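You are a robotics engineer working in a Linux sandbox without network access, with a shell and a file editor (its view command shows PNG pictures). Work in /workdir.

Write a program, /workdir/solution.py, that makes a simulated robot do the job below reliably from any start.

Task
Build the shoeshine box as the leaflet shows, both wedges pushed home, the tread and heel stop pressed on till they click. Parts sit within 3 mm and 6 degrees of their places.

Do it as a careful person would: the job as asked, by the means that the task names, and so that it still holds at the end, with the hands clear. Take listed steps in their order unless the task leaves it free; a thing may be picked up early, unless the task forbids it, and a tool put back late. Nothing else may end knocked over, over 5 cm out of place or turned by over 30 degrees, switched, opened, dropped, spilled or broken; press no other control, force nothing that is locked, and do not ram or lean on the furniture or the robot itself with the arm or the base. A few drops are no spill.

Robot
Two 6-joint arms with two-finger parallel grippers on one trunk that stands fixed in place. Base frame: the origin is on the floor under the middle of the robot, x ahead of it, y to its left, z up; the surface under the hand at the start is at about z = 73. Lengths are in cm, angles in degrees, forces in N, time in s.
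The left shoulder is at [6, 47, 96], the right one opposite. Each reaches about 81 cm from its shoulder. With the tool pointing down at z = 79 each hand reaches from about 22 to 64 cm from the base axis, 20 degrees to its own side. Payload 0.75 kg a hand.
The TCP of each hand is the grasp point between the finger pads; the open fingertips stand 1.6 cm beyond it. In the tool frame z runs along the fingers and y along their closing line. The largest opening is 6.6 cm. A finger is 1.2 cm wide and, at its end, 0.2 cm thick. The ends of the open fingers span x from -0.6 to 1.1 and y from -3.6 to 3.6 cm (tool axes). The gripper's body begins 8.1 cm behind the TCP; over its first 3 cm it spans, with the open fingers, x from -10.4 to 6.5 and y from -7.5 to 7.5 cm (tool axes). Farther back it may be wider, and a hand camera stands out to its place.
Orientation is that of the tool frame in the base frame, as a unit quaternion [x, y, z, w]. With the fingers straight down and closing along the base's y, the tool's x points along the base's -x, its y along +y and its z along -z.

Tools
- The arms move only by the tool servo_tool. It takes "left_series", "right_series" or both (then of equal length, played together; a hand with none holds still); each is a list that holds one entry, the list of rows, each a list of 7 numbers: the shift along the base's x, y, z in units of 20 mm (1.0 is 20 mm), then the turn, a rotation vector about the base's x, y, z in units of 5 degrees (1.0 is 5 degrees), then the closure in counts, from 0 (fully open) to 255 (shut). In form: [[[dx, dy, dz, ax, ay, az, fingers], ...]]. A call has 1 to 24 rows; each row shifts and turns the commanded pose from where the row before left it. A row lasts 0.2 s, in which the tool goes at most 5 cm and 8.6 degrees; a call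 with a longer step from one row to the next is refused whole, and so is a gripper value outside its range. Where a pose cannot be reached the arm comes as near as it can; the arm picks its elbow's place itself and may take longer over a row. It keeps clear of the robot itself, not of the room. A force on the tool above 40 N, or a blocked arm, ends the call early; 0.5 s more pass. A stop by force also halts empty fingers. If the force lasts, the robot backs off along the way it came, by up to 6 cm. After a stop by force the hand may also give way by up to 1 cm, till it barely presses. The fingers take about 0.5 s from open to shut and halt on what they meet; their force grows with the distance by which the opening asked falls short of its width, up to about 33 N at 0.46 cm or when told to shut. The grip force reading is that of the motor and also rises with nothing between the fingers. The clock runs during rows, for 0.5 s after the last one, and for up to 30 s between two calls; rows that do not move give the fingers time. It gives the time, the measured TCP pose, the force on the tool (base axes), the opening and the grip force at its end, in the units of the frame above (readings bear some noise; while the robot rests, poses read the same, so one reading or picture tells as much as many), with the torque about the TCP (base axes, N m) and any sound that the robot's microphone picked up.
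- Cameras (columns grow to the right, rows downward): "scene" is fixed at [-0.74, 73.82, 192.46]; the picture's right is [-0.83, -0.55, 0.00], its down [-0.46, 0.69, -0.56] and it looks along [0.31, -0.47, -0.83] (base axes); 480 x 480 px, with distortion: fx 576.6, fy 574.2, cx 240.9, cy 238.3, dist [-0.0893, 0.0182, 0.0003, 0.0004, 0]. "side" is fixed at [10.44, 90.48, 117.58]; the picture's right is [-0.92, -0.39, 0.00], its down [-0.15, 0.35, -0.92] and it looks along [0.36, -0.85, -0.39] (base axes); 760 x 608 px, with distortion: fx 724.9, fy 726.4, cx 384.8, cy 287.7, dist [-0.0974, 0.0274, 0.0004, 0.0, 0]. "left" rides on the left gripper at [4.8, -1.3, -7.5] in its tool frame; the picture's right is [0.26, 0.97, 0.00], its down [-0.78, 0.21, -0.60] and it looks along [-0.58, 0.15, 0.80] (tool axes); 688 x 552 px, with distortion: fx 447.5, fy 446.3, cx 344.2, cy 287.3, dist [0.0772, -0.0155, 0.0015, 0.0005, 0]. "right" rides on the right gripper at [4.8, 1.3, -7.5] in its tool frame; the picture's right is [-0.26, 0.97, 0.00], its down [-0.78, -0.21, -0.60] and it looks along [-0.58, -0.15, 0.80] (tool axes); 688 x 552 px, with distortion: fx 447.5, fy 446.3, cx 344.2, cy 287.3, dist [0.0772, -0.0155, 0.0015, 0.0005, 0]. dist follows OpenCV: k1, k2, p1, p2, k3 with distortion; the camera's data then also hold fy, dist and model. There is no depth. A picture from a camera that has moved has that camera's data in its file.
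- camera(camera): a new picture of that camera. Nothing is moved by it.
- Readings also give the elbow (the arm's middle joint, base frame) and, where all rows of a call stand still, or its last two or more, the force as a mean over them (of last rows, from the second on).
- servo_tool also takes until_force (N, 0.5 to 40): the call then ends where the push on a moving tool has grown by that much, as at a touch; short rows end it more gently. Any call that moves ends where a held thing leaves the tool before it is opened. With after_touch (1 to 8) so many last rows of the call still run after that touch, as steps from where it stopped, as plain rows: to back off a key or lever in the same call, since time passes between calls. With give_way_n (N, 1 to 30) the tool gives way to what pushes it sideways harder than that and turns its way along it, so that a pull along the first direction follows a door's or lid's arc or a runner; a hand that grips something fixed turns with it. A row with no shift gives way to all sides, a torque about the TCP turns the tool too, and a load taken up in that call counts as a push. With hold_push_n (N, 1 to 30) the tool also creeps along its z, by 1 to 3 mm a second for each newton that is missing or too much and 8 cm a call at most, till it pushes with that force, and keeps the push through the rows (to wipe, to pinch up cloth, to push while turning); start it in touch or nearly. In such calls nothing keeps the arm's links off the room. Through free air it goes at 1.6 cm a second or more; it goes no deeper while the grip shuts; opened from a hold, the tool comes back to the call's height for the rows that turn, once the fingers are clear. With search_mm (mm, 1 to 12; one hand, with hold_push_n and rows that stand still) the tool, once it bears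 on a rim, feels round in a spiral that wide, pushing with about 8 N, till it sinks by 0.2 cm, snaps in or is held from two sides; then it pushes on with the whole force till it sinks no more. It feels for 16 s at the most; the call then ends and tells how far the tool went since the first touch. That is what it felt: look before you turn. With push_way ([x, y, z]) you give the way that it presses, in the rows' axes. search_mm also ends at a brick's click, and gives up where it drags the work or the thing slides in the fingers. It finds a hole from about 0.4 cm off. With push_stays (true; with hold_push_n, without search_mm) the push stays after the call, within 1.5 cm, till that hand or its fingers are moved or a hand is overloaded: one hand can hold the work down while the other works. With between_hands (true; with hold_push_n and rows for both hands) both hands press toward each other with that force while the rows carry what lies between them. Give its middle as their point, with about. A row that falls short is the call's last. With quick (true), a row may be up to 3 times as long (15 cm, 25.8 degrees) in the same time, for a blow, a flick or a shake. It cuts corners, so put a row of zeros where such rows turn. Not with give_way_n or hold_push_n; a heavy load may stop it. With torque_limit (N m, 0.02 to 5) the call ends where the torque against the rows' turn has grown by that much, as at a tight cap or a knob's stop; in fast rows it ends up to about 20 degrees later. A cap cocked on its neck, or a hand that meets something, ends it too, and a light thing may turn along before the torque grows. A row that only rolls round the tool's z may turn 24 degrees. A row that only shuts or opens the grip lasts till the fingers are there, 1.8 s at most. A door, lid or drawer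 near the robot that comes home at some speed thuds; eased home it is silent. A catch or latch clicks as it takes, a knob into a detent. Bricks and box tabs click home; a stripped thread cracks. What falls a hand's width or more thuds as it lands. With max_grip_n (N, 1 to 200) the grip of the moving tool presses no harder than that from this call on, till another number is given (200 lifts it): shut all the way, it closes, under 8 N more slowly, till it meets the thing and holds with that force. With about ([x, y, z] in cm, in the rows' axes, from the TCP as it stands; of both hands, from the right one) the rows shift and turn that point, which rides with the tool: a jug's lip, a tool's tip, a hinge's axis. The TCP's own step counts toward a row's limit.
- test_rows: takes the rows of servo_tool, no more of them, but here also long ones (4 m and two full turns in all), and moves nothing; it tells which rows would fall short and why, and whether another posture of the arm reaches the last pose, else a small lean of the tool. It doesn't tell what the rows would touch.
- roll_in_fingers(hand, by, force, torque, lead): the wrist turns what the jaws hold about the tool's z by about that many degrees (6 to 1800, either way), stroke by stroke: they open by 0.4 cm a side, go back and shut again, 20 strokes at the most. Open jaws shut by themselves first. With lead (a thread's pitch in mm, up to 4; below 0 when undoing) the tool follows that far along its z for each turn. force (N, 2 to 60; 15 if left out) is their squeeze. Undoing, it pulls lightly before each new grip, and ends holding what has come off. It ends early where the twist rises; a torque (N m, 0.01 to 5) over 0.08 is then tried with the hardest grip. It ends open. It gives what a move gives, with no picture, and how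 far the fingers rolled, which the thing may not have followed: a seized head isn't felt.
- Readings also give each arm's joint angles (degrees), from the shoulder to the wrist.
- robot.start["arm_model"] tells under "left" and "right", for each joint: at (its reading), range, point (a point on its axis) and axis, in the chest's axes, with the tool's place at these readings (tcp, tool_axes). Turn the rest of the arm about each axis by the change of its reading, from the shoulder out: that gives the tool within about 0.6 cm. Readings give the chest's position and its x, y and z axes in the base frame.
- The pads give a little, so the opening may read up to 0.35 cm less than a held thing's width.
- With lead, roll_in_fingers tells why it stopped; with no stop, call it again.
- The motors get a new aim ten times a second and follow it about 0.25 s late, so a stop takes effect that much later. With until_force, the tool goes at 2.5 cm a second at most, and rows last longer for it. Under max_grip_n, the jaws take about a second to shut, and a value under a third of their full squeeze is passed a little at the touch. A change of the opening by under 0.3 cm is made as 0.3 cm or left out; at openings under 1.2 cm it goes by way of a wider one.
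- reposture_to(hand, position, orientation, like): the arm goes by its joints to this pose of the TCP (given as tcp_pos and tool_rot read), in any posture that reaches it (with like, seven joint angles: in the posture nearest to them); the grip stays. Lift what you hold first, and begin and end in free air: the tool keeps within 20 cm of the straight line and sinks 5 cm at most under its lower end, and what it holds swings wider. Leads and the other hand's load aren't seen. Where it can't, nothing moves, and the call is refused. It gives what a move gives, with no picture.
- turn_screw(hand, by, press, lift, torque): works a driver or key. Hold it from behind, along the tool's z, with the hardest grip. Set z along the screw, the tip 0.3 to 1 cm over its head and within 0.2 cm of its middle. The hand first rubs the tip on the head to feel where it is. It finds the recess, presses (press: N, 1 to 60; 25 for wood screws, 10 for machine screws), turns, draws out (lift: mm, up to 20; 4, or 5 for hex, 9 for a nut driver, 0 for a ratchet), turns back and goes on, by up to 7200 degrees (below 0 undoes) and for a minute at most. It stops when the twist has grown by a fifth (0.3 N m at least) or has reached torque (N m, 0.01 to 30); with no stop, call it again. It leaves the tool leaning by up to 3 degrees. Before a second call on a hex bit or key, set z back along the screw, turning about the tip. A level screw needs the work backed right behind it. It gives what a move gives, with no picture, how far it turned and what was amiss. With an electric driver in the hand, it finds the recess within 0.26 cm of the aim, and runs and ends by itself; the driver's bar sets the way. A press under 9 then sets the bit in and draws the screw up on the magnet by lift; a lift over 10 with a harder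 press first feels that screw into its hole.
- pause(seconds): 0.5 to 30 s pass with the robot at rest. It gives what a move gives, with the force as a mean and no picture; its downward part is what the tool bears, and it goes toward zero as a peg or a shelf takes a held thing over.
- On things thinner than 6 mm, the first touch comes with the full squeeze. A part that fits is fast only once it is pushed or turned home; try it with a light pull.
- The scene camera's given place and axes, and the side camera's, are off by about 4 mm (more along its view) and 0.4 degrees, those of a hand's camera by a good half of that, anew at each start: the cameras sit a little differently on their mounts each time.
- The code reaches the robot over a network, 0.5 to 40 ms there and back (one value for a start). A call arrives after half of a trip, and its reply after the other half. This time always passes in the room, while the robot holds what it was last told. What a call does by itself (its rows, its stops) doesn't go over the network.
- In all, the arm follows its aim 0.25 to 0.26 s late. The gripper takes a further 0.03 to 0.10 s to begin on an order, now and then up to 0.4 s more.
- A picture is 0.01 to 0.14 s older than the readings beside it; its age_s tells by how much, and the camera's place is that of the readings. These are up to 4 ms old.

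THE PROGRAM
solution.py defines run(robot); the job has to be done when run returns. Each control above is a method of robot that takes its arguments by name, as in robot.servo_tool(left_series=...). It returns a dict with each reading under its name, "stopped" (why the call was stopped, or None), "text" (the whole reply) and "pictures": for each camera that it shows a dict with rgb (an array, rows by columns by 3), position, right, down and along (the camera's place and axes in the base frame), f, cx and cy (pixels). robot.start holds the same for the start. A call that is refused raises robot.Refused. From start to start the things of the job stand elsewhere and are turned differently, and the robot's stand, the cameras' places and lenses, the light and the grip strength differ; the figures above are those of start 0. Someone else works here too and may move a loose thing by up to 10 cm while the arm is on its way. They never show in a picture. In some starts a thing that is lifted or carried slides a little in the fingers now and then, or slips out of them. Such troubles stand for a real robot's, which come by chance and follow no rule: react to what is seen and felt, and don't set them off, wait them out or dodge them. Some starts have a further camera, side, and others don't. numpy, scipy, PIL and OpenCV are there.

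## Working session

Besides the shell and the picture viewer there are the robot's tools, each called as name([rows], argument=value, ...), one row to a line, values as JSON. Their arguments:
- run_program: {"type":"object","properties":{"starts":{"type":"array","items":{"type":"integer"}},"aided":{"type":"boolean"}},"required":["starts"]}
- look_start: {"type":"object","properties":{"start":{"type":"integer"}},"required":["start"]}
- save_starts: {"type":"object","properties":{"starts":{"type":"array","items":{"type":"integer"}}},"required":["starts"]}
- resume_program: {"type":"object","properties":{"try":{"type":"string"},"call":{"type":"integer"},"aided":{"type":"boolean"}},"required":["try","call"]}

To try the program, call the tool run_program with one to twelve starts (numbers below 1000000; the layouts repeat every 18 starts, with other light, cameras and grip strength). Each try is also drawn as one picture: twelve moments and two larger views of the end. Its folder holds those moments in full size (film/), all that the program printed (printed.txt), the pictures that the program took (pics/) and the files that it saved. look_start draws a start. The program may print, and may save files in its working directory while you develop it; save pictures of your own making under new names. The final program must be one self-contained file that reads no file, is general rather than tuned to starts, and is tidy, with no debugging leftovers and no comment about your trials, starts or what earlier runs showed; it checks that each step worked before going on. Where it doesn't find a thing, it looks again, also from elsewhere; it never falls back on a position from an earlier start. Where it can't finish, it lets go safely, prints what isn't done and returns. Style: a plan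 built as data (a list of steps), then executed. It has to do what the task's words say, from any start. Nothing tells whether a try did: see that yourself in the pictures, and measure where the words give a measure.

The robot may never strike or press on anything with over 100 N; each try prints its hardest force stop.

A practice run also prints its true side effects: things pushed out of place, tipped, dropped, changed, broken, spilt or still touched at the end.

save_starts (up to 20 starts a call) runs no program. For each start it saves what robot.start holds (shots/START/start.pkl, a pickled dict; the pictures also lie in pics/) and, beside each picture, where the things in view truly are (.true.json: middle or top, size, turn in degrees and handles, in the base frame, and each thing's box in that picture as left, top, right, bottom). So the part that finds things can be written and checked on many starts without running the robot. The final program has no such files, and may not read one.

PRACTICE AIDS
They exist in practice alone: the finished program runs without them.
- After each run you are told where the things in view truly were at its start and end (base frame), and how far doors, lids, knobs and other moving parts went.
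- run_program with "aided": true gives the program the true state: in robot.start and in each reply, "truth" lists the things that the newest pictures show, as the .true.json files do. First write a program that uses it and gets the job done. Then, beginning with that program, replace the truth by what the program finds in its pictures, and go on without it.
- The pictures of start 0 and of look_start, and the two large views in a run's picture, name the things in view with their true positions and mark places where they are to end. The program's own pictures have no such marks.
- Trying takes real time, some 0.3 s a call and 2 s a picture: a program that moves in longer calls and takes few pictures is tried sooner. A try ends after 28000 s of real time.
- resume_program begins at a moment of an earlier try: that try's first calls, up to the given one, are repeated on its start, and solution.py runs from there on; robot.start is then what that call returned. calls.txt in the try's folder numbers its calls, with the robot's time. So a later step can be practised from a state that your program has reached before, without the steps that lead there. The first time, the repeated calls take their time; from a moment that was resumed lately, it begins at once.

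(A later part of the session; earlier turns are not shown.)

View /tmp/a.png

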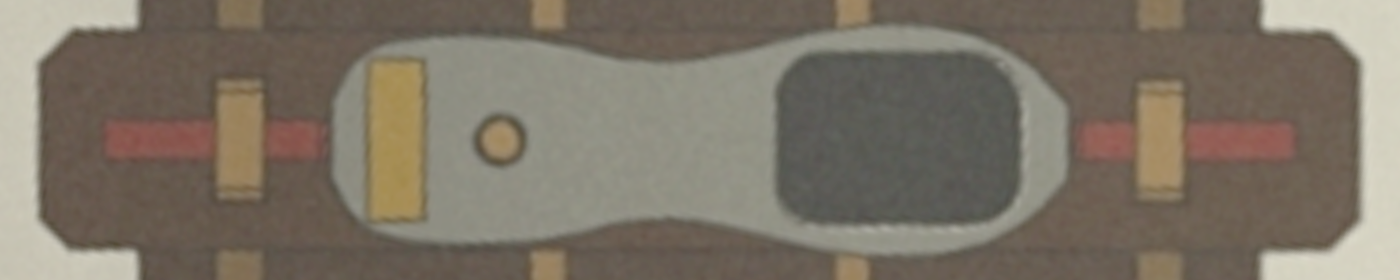

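```bash
cd /workdir; cat > /tmp/e1.py <<'EOF'
exec(open('/tmp/ed.py').read())
sub('60',"[at(11.3, 0, 16.6, 180), at(-11.3, 0, 16.6)]","[at(12, 0, 16.6, 180), at(-12, 0, 16.6)]")
sub('60',"Joint(END, [(0.5, 0, 0.5)], 5.4, 3.6, 0.8, 1.0, X)","Joint(END, [(0.5, 0, 0.5)], 4.7, 2.9, 0.4, 1.0, X)")
sub('60',"np.clip(0.1 * (far - 1), 0, 0.25)","np.clip(0.1 * (far - 0.3), 0, 0.25)")
sub('65',"shift = ((home - wedge.pose)[:3, 3] @ way + 0.2) * way","shift = ((home - wedge.pose)[:3, 3] @ way + 0.3) * way")
block('65',"            if travel > 0.5:","    finally:\n        for push in pushes:\n            shop.let_go","""            rig.slide(push.arm, shifted(push.start, max(travel, 0) * push.way), 0.2)
        lean_on(rig, pushes, (2, 3, 4, 4, 4), lambda: sum(push.gone for push in pushes) > sum(travels) + 0.45)
""")
sub('65',"wedge.home = abs(misfit(shop, wedge)[0, 0]) < 0.25","wedge.home = misfit(shop, wedge)[0, 0] > -0.05")
sub('65','''"""Takes a wedge in each hand and pushes them toward each other, so that the box stays where it is."""''','''"""Takes a wedge in each hand and pushes them toward each other till they bind, so that the box stays where it is."""''')
EOF
python /tmp/e1.py; bash dev/cut.sh 021_start32 150 490 "fit \|  at grasp\|closed" 200 | head -70
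```

```text
 152 at grasp [-0.06 0.02 0.03 0.05 -0. 0.07]
 171 hint tread 0.72 [0.21 0.07 -0.07]
 171 found tread [0.79 0.72] [40.37 -23.22 75.29] [0. -0.01 1. ]
 171 site 17.88 [43. 0.] 96.0 from [48.31 15.38] 179.94 to -84.0 False
 171 drag left 9.29 9 [-0. -0.26 -0.97 35.23 17.39 75.33]
 180 at grasp [-0.03 -0.04 0.1 0.09 -0.17 -0.01]
 196 hint floor 0.82 [0.11 -0.04 -0.08]
 196 site 6.49 [41. 4.] 91.0 from [45.05 5.13] -116.26 to -89.0 False
 196 drag left 0.15 13 [0.23 -0.11 -0.97 50.84 16.85 75.33]
 203 at grasp [0. 0.01 0.09 0.04 0.03 0.14]
 218 hint floor 0.87 [-0.06 0.09 -0.06]
 218 site 1.43 [40.69 4.12] 89.59 from [40.69 4.12] -90.41 to -90.41 False
 218 ==== checkpoint put in the end board no. 1 clock 568.7 cpu 108
put in the end board no. 1: the left arm stopped: stopped in row 14 (left hand): the force on the tool passed its limit at 40 N (the readings are from after the stop); the commanded pose is now the me
 225 ==== checkpoint put in the end board no. 1 clock 591.9 cpu 109
 277 hint floor 0.88 [0.01 0.03 0.05]
 277 stock [('floor', 0.84, 805)]
 277 hint bridge 0.91 [-0.04 0.05 0.09]
 277 hint side board 0.91 [-0.01 0. -0.01]
 277 hint fittings board 0.84 [-0. -0. 0.02]
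 277 hint end board 0.78 [-0.01 0. -0. ]
 277 hint end board 0.82 [-0.01 0.01 -0.01]
 277 hint footrest 0.86 [-0. -0. -0.01]
 277 hint divider 0.9 [-0.02 0.01 -0.01]
 277 hint divider 0.87 [-0.01 -0.02 -0.02]
 277 hint tread 0.94 [-0.04 0.02 -0.01]
 277 hint wedge 0.91 [-0.01 0.08 0.02]
 277 hint wedge 0.88 [0.01 -0.04 0.02]
 277 hint pillar 0.64 [0.01 0. -0.02]
 277 found pillar [0.71 0.63] [32.72 -13.31 75.76] [-0. -0. 1.]
 277 hint pillar 0.71 [-0. 0.01 0. ]
 277 found pillar [0.78 0.69] [30.27 -22.96 75.78] [0. 0. 1.]
 277 hint heel stop 0.64 [0.01 -0.01 0.03]
 277 found heel stop [0.71 0.64] [50.51 -19.81 74.14] [0. -0. 1.]
 277 ==== checkpoint put in the end board no. 1 clock 695.5 cpu 143
 285 hint end board 0.76 [0.01 -0.05 -0.04]
 285 grasp left end board 2.32 3.0 [-0.5 0.05 -0.87] [-0. -0.5 -0.87] [50.3 46.56 50.75 25.86 61.87 133.1 ]
 294 at grasp [-0.06 0.05 -0.04 0.02 0.13 -0.16]
 305 seen 3.15 [0.11 -1.04 -0.02 0.11 -1.03 0.02]
 325 seen 1.84 [0.01 -0.34 -0. 0.01 -0.33 0. ]
 325 mouth 1.84 [0.01 -0.34 -0. 0.01 -0.33 0. ]
 327 dipped [-0.01 -0.01 0.15 -0.1 0.01 0.14]
 328 pecked 0.88 [0.09 -0.44 -0. 0.09 -0.42 0. ] [1.8, -1.8, -1.0]
 338 seen 1.74 [0.02 -0.81 0.05 0.02 -0.81 -0.05]
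 343 mouth 1.95 [-0.1 -0.23 -0.01 -0.1 -0.23 0.01]
 345 dipped [0.08 -0.12 0.23 -0.19 0.07 0.39]
 346 pecked 1.25 [-0.02 -0.34 -0.01 -0.02 -0.36 0.01] [-1.1, 0.8, 1.0]
 355 seen 1.79 [0.12 -0.58 -0.01 0.12 -0.53 0.01]
 359 mouth 1.57 [0.14 -0.34 0. 0.14 -0.34 -0. ]
 361 dipped [0.06 -0.01 0.24 -0.09 0.22 0.34]
 362 pecked 1.36 [-0.07 -0.11 -0.02 -0.07 -0.11 0.02] [0.3, 0.1, 0.1]
 371 seen 1.67 [-0.02 -0.46 0.02 -0.02 -0.45 -0.02]
 376 mouth 1.67 [-0.05 -0.32 0.01 -0.05 -0.32 -0.01]
 378 dipped [0.07 -0.16 0.31 -0.24 -0.46 -0.04]
 379 pecked 1.24 [-0.01 -0.36 0.03 -0.01 -0.37 -0.03] [0.3, -0.9, 0.0]
 386 seen 1.69 [-0.03 -0.62 0. -0.03 -0.68 -0. ]
 391 mouth 1.83 [-0.09 -0.08 -0. -0.09 -0.09 0. ]
 393 dipped [0.13 -0.03 0.2 -0.11 -0.19 -0.11]
 394 pecked 1.25 [-0.07 -0.22 0. -0.07 -0.26 -0. ] [-4.4, 2.5, -0.3]
 401 seen 1.61 [-0.03 -0.61 0.01 -0.03 -0.61 -0.01]
 403 mouth 1.85 [-0.05 -0.36 0.01 -0.05 -0.38 -0.01]
 405 dipped [0.03 -0.07 0.19 -0.27 -0.1 0.01]
 406 pecked 1.26 [-0.07 -0.37 -0.02 -0.07 -0.33 0.02] [4.4, -4.8, 1.1]
put in the end board no. 1: the box is not where it was
 415 ==== checkpoint put in the end board no. 1 clock 998.1 cpu 154
 444 hint floor 0.91 [-0.01 0.87 -0.02]
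 444 stock [('floor', 0.92, 340)]
 444 hint bridge 0.88 [0.01 -0.02 0.03]
 444 hint fittings board 0.82 [-0.01 -0. 0.01]
 444 hint footrest 0.86 [0.01 0.01 -0.01]
```

```bash
cd /workdir; sed -n '/^ 444 hint footrest/,$p' runs/021_start32/out.txt | grep -v "fit \|at grasp\|closed\|hint \|found " | cut -c1-190 | head -75; cat > /tmp/t1.py <<'EOF'
exec(open('/workdir/dev/lab.py').read())
L=logof('021_start32')
for i in [*range(217,226),*range(474,483),*range(750,758)]:
    n,kw,r=L[i]
    if 'left_tcp_pos' in r: print(i,n,[(k[:5],len(v[0])) for k,v in kw.items() if 'series' in k],r['left_tcp_pos'],readq(r,'left'),r['left_wrist_force'],readq(r,'right').round(0),str(r['stopped'])[:30])
EOF
python /tmp/t1.py
```

```text
217 servo_tool [('left_', 9)] [24.42, 12.1, 91.65] [ 69.4    5.41 114.13 -19.14  49.27  63.62] [1.1, -1.1, -2.5] [ -5. -25. 110.  -0.  90.   0.] None
219 servo_tool [('left_', 24)] [39.45, 41.14, 92.0] [  6.89   0.03 118.15   6.14  57.66 -13.71] [3.1, -0.3, -0.2] [ -5. -25. 110.  -0.  90.   0.] None
221 servo_tool [('left_', 24)] [36.63, 34.39, 86.56] [ 42.72  26.75 106.2  -35.38  84.78  93.03] [-8.2, 7.9, 2.2] [ -5. -25. 110.  -0.  90.   0.] None
222 servo_tool [('left_', 6)] [36.8, 32.84, 86.67] [ 47.38  30.27 104.6  -40.92  88.43 106.56] [-1.4, 1.3, -0.8] [ -5. -25. 110.  -0.  90.   0.] None
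224 servo_tool [('left_', 24)] [33.89, 41.32, 98.46] [-10.65  15.18 104.19  34.76 109.46  57.31] [-11.6, -2.1, -0.9] [ -5. -25. 110.  -0.  90.   0.] None
225 servo_tool [('left_', 15)] [44.14, 47.7, 92.33] [-26.39  34.25  96.44  56.54 101.6   39.  ] [2.5, 0.6, 0.9] [ -5. -25. 110.  -0.  90.   0.] stopped in row 14 (left hand):
474 servo_tool [('left_', 4)] [41.29, -0.28, 92.51] [40.36 31.75 90.22 79.13 42.21 76.88] [2.1, -0.7, -1.5] [35. 38. 66. 26. 88. 39.] None
475 servo_tool [('left_', 4)] [41.29, -0.28, 92.5] [40.38 31.74 90.2  78.95 42.14 76.94] [1.8, -1.0, -1.2] [35. 38. 66. 26. 88. 39.] None
476 servo_tool [('left_', 6)] [41.23, -0.39, 91.78] [40.54 32.54 90.17 79.38 41.92 76.46] [-2.9, 1.7, -1.8] [35. 38. 66. 26. 88. 39.] None
477 servo_tool [('left_', 4)] [41.25, -0.43, 91.84] [40.54 32.55 90.12 79.61 41.95 76.01] [-1.4, 1.7, 0.0] [35. 38. 66. 26. 88. 39.] None
478 servo_tool [('left_', 19)] [40.83, -2.49, 92.07] [44.05 34.31 80.6  57.8  42.22 99.73] [1.1, -0.2, -1.5] [35. 38. 66. 26. 88. 39.] None
479 servo_tool [('left_', 16)] [40.66, -5.93, 91.54] [ 48.58  42.71  60.63  34.54  52.87 124.87] [-2.4, 4.6, -1.6] [35. 38. 66. 26. 88. 39.] None
480 servo_tool [('left_', 5)] [40.68, -5.97, 91.53] [ 48.64  42.77  60.49  34.32  52.82 125.21] [-7.7, 9.8, -2.4] [34. 38. 66. 26. 88. 39.] None
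481 servo_tool [('left_', 5)] [40.68, -6.01, 91.52] [ 48.66  42.62  60.93  34.66  52.25 124.9 ] [-6.2, 8.2, -1.0] [34. 38. 66. 26. 88. 38.] None
482 servo_tool [('left_', 4)] [40.68, -5.98, 91.57] [ 48.62  42.69  60.66  34.53  52.65 125.1 ] [-8.4, 9.6, -2.9] [34. 38. 66. 26. 88. 39.] None
750 servo_tool [('left_', 7)] [30.73, 52.2, 81.77] [ -27.93   37.4   107.56   20.51   92.96 -134.67] [-4.1, -1.5, 0.4] [ -5. -25. 109.  -0.  90.   0.] None
752 servo_tool [('left_', 24)] [25.1, 44.32, 85.15] [ -5.43  12.93 129.03  13.28  77.36 -46.84] [-7.9, -0.4, 2.9] [ -5. -25. 109.  -0.  90.   0.] None
753 servo_tool [('left_', 3)] [25.13, 44.33, 85.12] [ -5.45  13.02 128.97  13.27  77.33 -46.86] [-2.1, 1.1, 0.6] [ -5. -25. 109.  -0.  90.   0.] None
755 servo_tool [('left_', 18)] [23.28, 48.99, 85.2] [-41.43   1.68 146.42  33.29  65.09  22.71] [7.6, 5.5, -0.4] [ -5. -25. 109.  -0.  90.   0.] None
757 servo_tool [('left_', 2)] [23.23, 48.98, 85.19] [-41.46   1.7  146.46  33.21  65.13  23.15] [0.6, 0.9, 1.0] [ -5. -25. 109.  -1.  90.   0.] None
```

```bash
cd /workdir; awk '/^ 444 /{f=1} f' runs/021_start32/out.txt | grep -v "fit \|at grasp\|closed\|hint \|found " | cut -c1-170 | sed -n '1,200p' | grep -v "^  *File\|^    " | head -120 | tail -n +2 | awk 'NR<45 || NR>95'
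```

```text
 444 ==== checkpoint put in the end board no. 1 clock 1062.4 cpu 170
 452   seen 3.62 [ 0.1  -0.52 -0.03  0.1  -0.51  0.03]
 470   seen 1.9 [-0.13 -0.32 -0.02 -0.13 -0.33  0.02]
 475   mouth 1.81 [-0.07 -0.22 -0.01 -0.07 -0.22  0.01]
 477   dipped [-0.01 -0.   -0.01 -0.03 -0.18 -0.21]
 478   pecked 0.86 [ 0.1  -0.39  0.    0.1  -0.4  -0.  ] [1.1, -0.2, -1.5]
 479   pushed 0.14 [ 0.02  0.05  0.02  0.02  0.06 -0.02] [-2.4, 4.6, -1.6]
 480   pushed 0.14 [-0.02  0.09  0.01 -0.02  0.07 -0.01] [-7.7, 9.8, -2.4]
 481   pushed 0.13 [-0.04  0.23  0.01 -0.04  0.2  -0.01] [-6.2, 8.2, -1.0]
put in the end board no. 1: the left arm stopped: stopped in row 8 (left hand): the force on the tool passed its limit at 40 N (the readings are from after the stop); the
 489 Traceback (most recent call last):
<run_path>.Trouble: the left arm stopped: stopped in row 8 (left hand): the force on the tool passed its limit at 40 N (the readings are from after the stop); the command

 489 ==== checkpoint put in the end board no. 2 clock 1169.4 cpu 174
 543    stock [('end board', 0.81, 477), ('floor', 0.87, 711)]
 543 ==== checkpoint put in the end board no. 2 clock 1281.0 cpu 197
 551  grasp left end board 0.01 1.2 [ 0.  0. -1.] [ 0.  0. -1.] [40.12 25.1  85.56  4.6  70.96 40.48]
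 573   seen 3.31 [-0.21 -1.09 -0.02 -0.21 -1.1   0.02]
 586   seen 1.64 [ 0.03 -0.37 -0.    0.03 -0.38  0.  ]
 588   mouth 1.69 [-0.03 -0.33 -0.01 -0.03 -0.34  0.01]
 589   dipped [-0.08  0.12 -0.07  0.27  0.13 -0.1 ]
 590   pecked 0.89 [-0.06 -0.24 -0.01 -0.06 -0.25  0.01] [-2.2, 0.9, -1.6]
 599   SLID 0.49 0.65 [ 0.26  0.43 -0.22  1.77 -0.52  0.51]
 599   seen 1.18 [-0.21 -1.03 -0.03 -0.21 -1.1   0.03]
 604   mouth 1.76 [-0.04 -0.23 -0.01 -0.04 -0.23  0.01]
 606   dipped [ 0.03 -0.08  0.31 -0.2  -0.14  0.04]
 607   pecked 0.92 [-0.09 -0.52 -0.01 -0.09 -0.54  0.01] [0.4, 0.9, 0.2]
 617   seen 2.22 [ 0.36  0.06  0.05  0.36  0.18 -0.05]
 622   mouth 1.7 [ 0.07 -0.38 -0.    0.07 -0.38  0.  ]
 624   dipped [-0.05 -0.07  0.2  -0.26 -0.15  0.09]
 625   pecked 1.22 [-0.09 -0.28 -0.02 -0.09 -0.28  0.02] [-6.5, 4.0, 0.3]
 634   seen 1.9 [ 0.06 -0.13  0.03  0.06 -0.11 -0.03]
 639   mouth 1.59 [-0.04 -0.38  0.   -0.04 -0.36 -0.  ]
 641   dipped [ 0.19 -0.03  0.24 -0.19 -0.21  0.25]
 642   pecked 1.3 [-0.44 -0.1  -0.04 -0.44 -0.11  0.04] [-3.9, 3.7, 3.1]
 650   seen 1.68 [ 0.02  0.03 -0.    0.02  0.06  0.  ]
 653   mouth 1.63 [ 0.05 -0.19  0.01  0.05 -0.2  -0.01]
 655   dipped [ 0.08  0.01  0.16 -0.22 -0.09  0.03]
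 656   pecked 1.23 [-0.2  -0.22 -0.03 -0.2  -0.24  0.03] [-8.4, 4.1, 0.1]
 662   seen 1.7 [ 0.09 -0.49  0.02  0.09 -0.47 -0.02]
 667   mouth 1.7 [-0.01 -0.46 -0.   -0.01 -0.45  0.  ]
 668   dipped [ 0.01  0.06  0.03 -0.07  0.28  0.39]
 669   pecked 0.87 [-0.12 -0.6  -0.01 -0.12 -0.61  0.01] [-6.6, 2.8, -3.9]
 670   pushed 0.23 [-0.36 -0.35 -0.01 -0.36 -0.45  0.01] [1.1, 2.9, 0.0]
```

```bash
cd /workdir; cat > /tmp/t1.py <<'EOF'
exec(open('/workdir/dev/lab.py').read())
run='021_start32'; L=logof(run); shop=ck(run,277); cal=shop.rig.calibration
print([(t.kind.name,t.middle.round(1)) for t in shop.scene.things if t.kind in (END,RACK)], shop.scene.surroundings.edge)
print([ (t['name'],t['centre'],t['size']) for t in L[0][2]['truth'] if t['name'] not in NAMES])
V=views(run,cal,1,60); print(list(V))
ims=[]
for k,v in V.items():
    if v.side=='left' and v.shows(np.array([[46.,54,80]]))[0]:
        im=overlay(v,shop.scene.of(END),1,shop.scene.things)
        tool=cal['left'].forward(readq(L[225][2],'left')); B=placed(tool,hand_balls('left',6.6))
        u,ok=v.project(B[:,:3])
        for p,b in zip(u,B): cv2.circle(im,tuple(int(a) for a in p),int(b[3]*447/np.linalg.norm(b[:3]-v.eye)),(0,0,255),1)
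        ims.append(label(im[::-1,::-1],k))
sheet(ims[:2],2)
q=readq(L[225][2],'left'); tool=cal['left'].forward(q); B=placed(tool,hand_balls('left',6.6)); print(tool, shop.scene.room(shop.arms[0],q[None],6.6,shop.scene.things)); print(B[-len(HAND_BALLS):][[0,8,18,26,27,28,32,33,34]])
EOF
python /tmp/t1.py
```

```text
[('end board', array([43. , 39.1, 83.2])), ('end board', array([48.4, 38.6, 83.2])), ('rack', array([34.7, 39.9, 74.6]))] 17.9
[]
[8, 11, 13, 15, 17, 19, 22, 24, 26, 28, 30, 33, 36, 38, 40, 42, 44, 47, 49, 51, 53, 55, 58]
[[-0.05 -0.99 -0.14 43.59]
 [-0.34  0.15 -0.93 47.46]
 [ 0.94  0.   -0.35 90.96]
 [ 0.    0.    0.    1.  ]] [4.]
[[38.58 57.12 92.07  1.5 ]
 [51.24 55.21 92.07  1.5 ]
 [38.43 56.1  94.89  1.5 ]
 [51.08 54.19 94.89  1.5 ]
 [45.88 53.92 97.27  1.4 ]
 [45.72 52.81 98.88  1.8 ]
 [45.53 60.32 90.96  2.3 ]
 [45.69 61.38 88.05  3.2 ]
 [45.66 61.13 85.82  3.2 ]]
```

View /tmp/a.png

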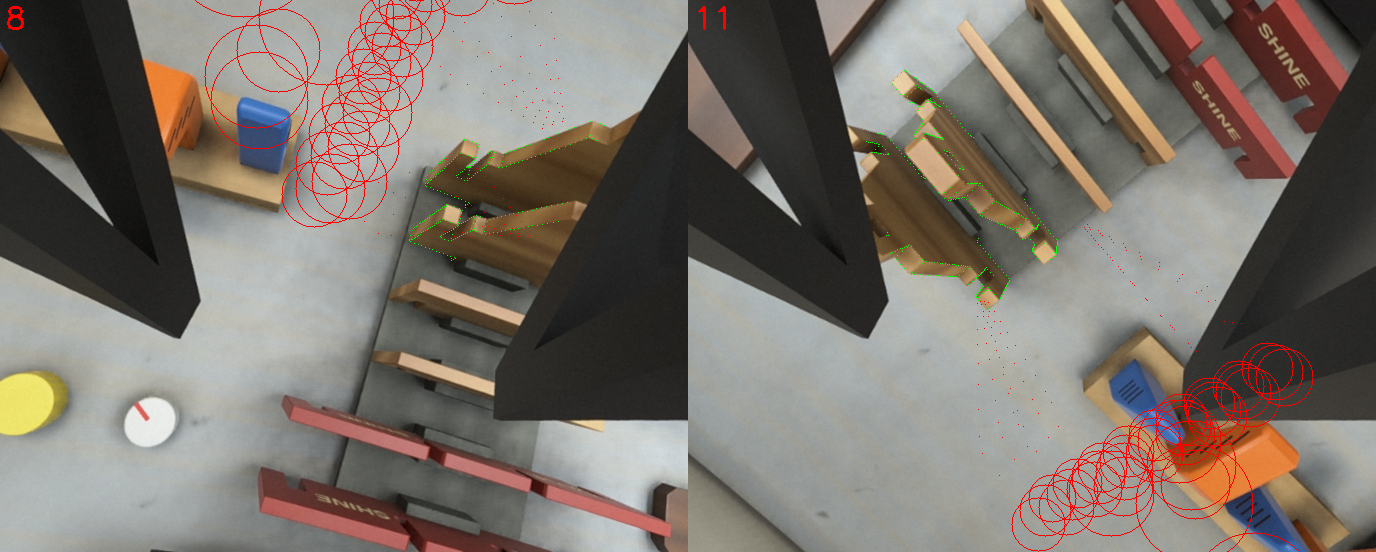

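```bash
cd /workdir && wc -c src/* && ls runs | tail -20
```

```text
  6963 src/00_geometry.py
 10431 src/10_parts.py
  3493 src/15_body.py
 20167 src/20_vision.py
 19159 src/25_finding.py
  7126 src/30_motion.py
 15490 src/40_planning.py
 14873 src/50_workshop.py
 12578 src/55_making_room.py
 20837 src/60_assembly.py
  4606 src/65_pressing.py
  2390 src/70_plan.py
138113 total
018_start17
019_start17
020_start18
020_start19
020_start20
020_start21
020_start22
020_start23
020_start24
020_start25
020_start26
021_start27
021_start28
021_start29
021_start30
021_start31
021_start32
021_start33
021_start34
021_start35
```

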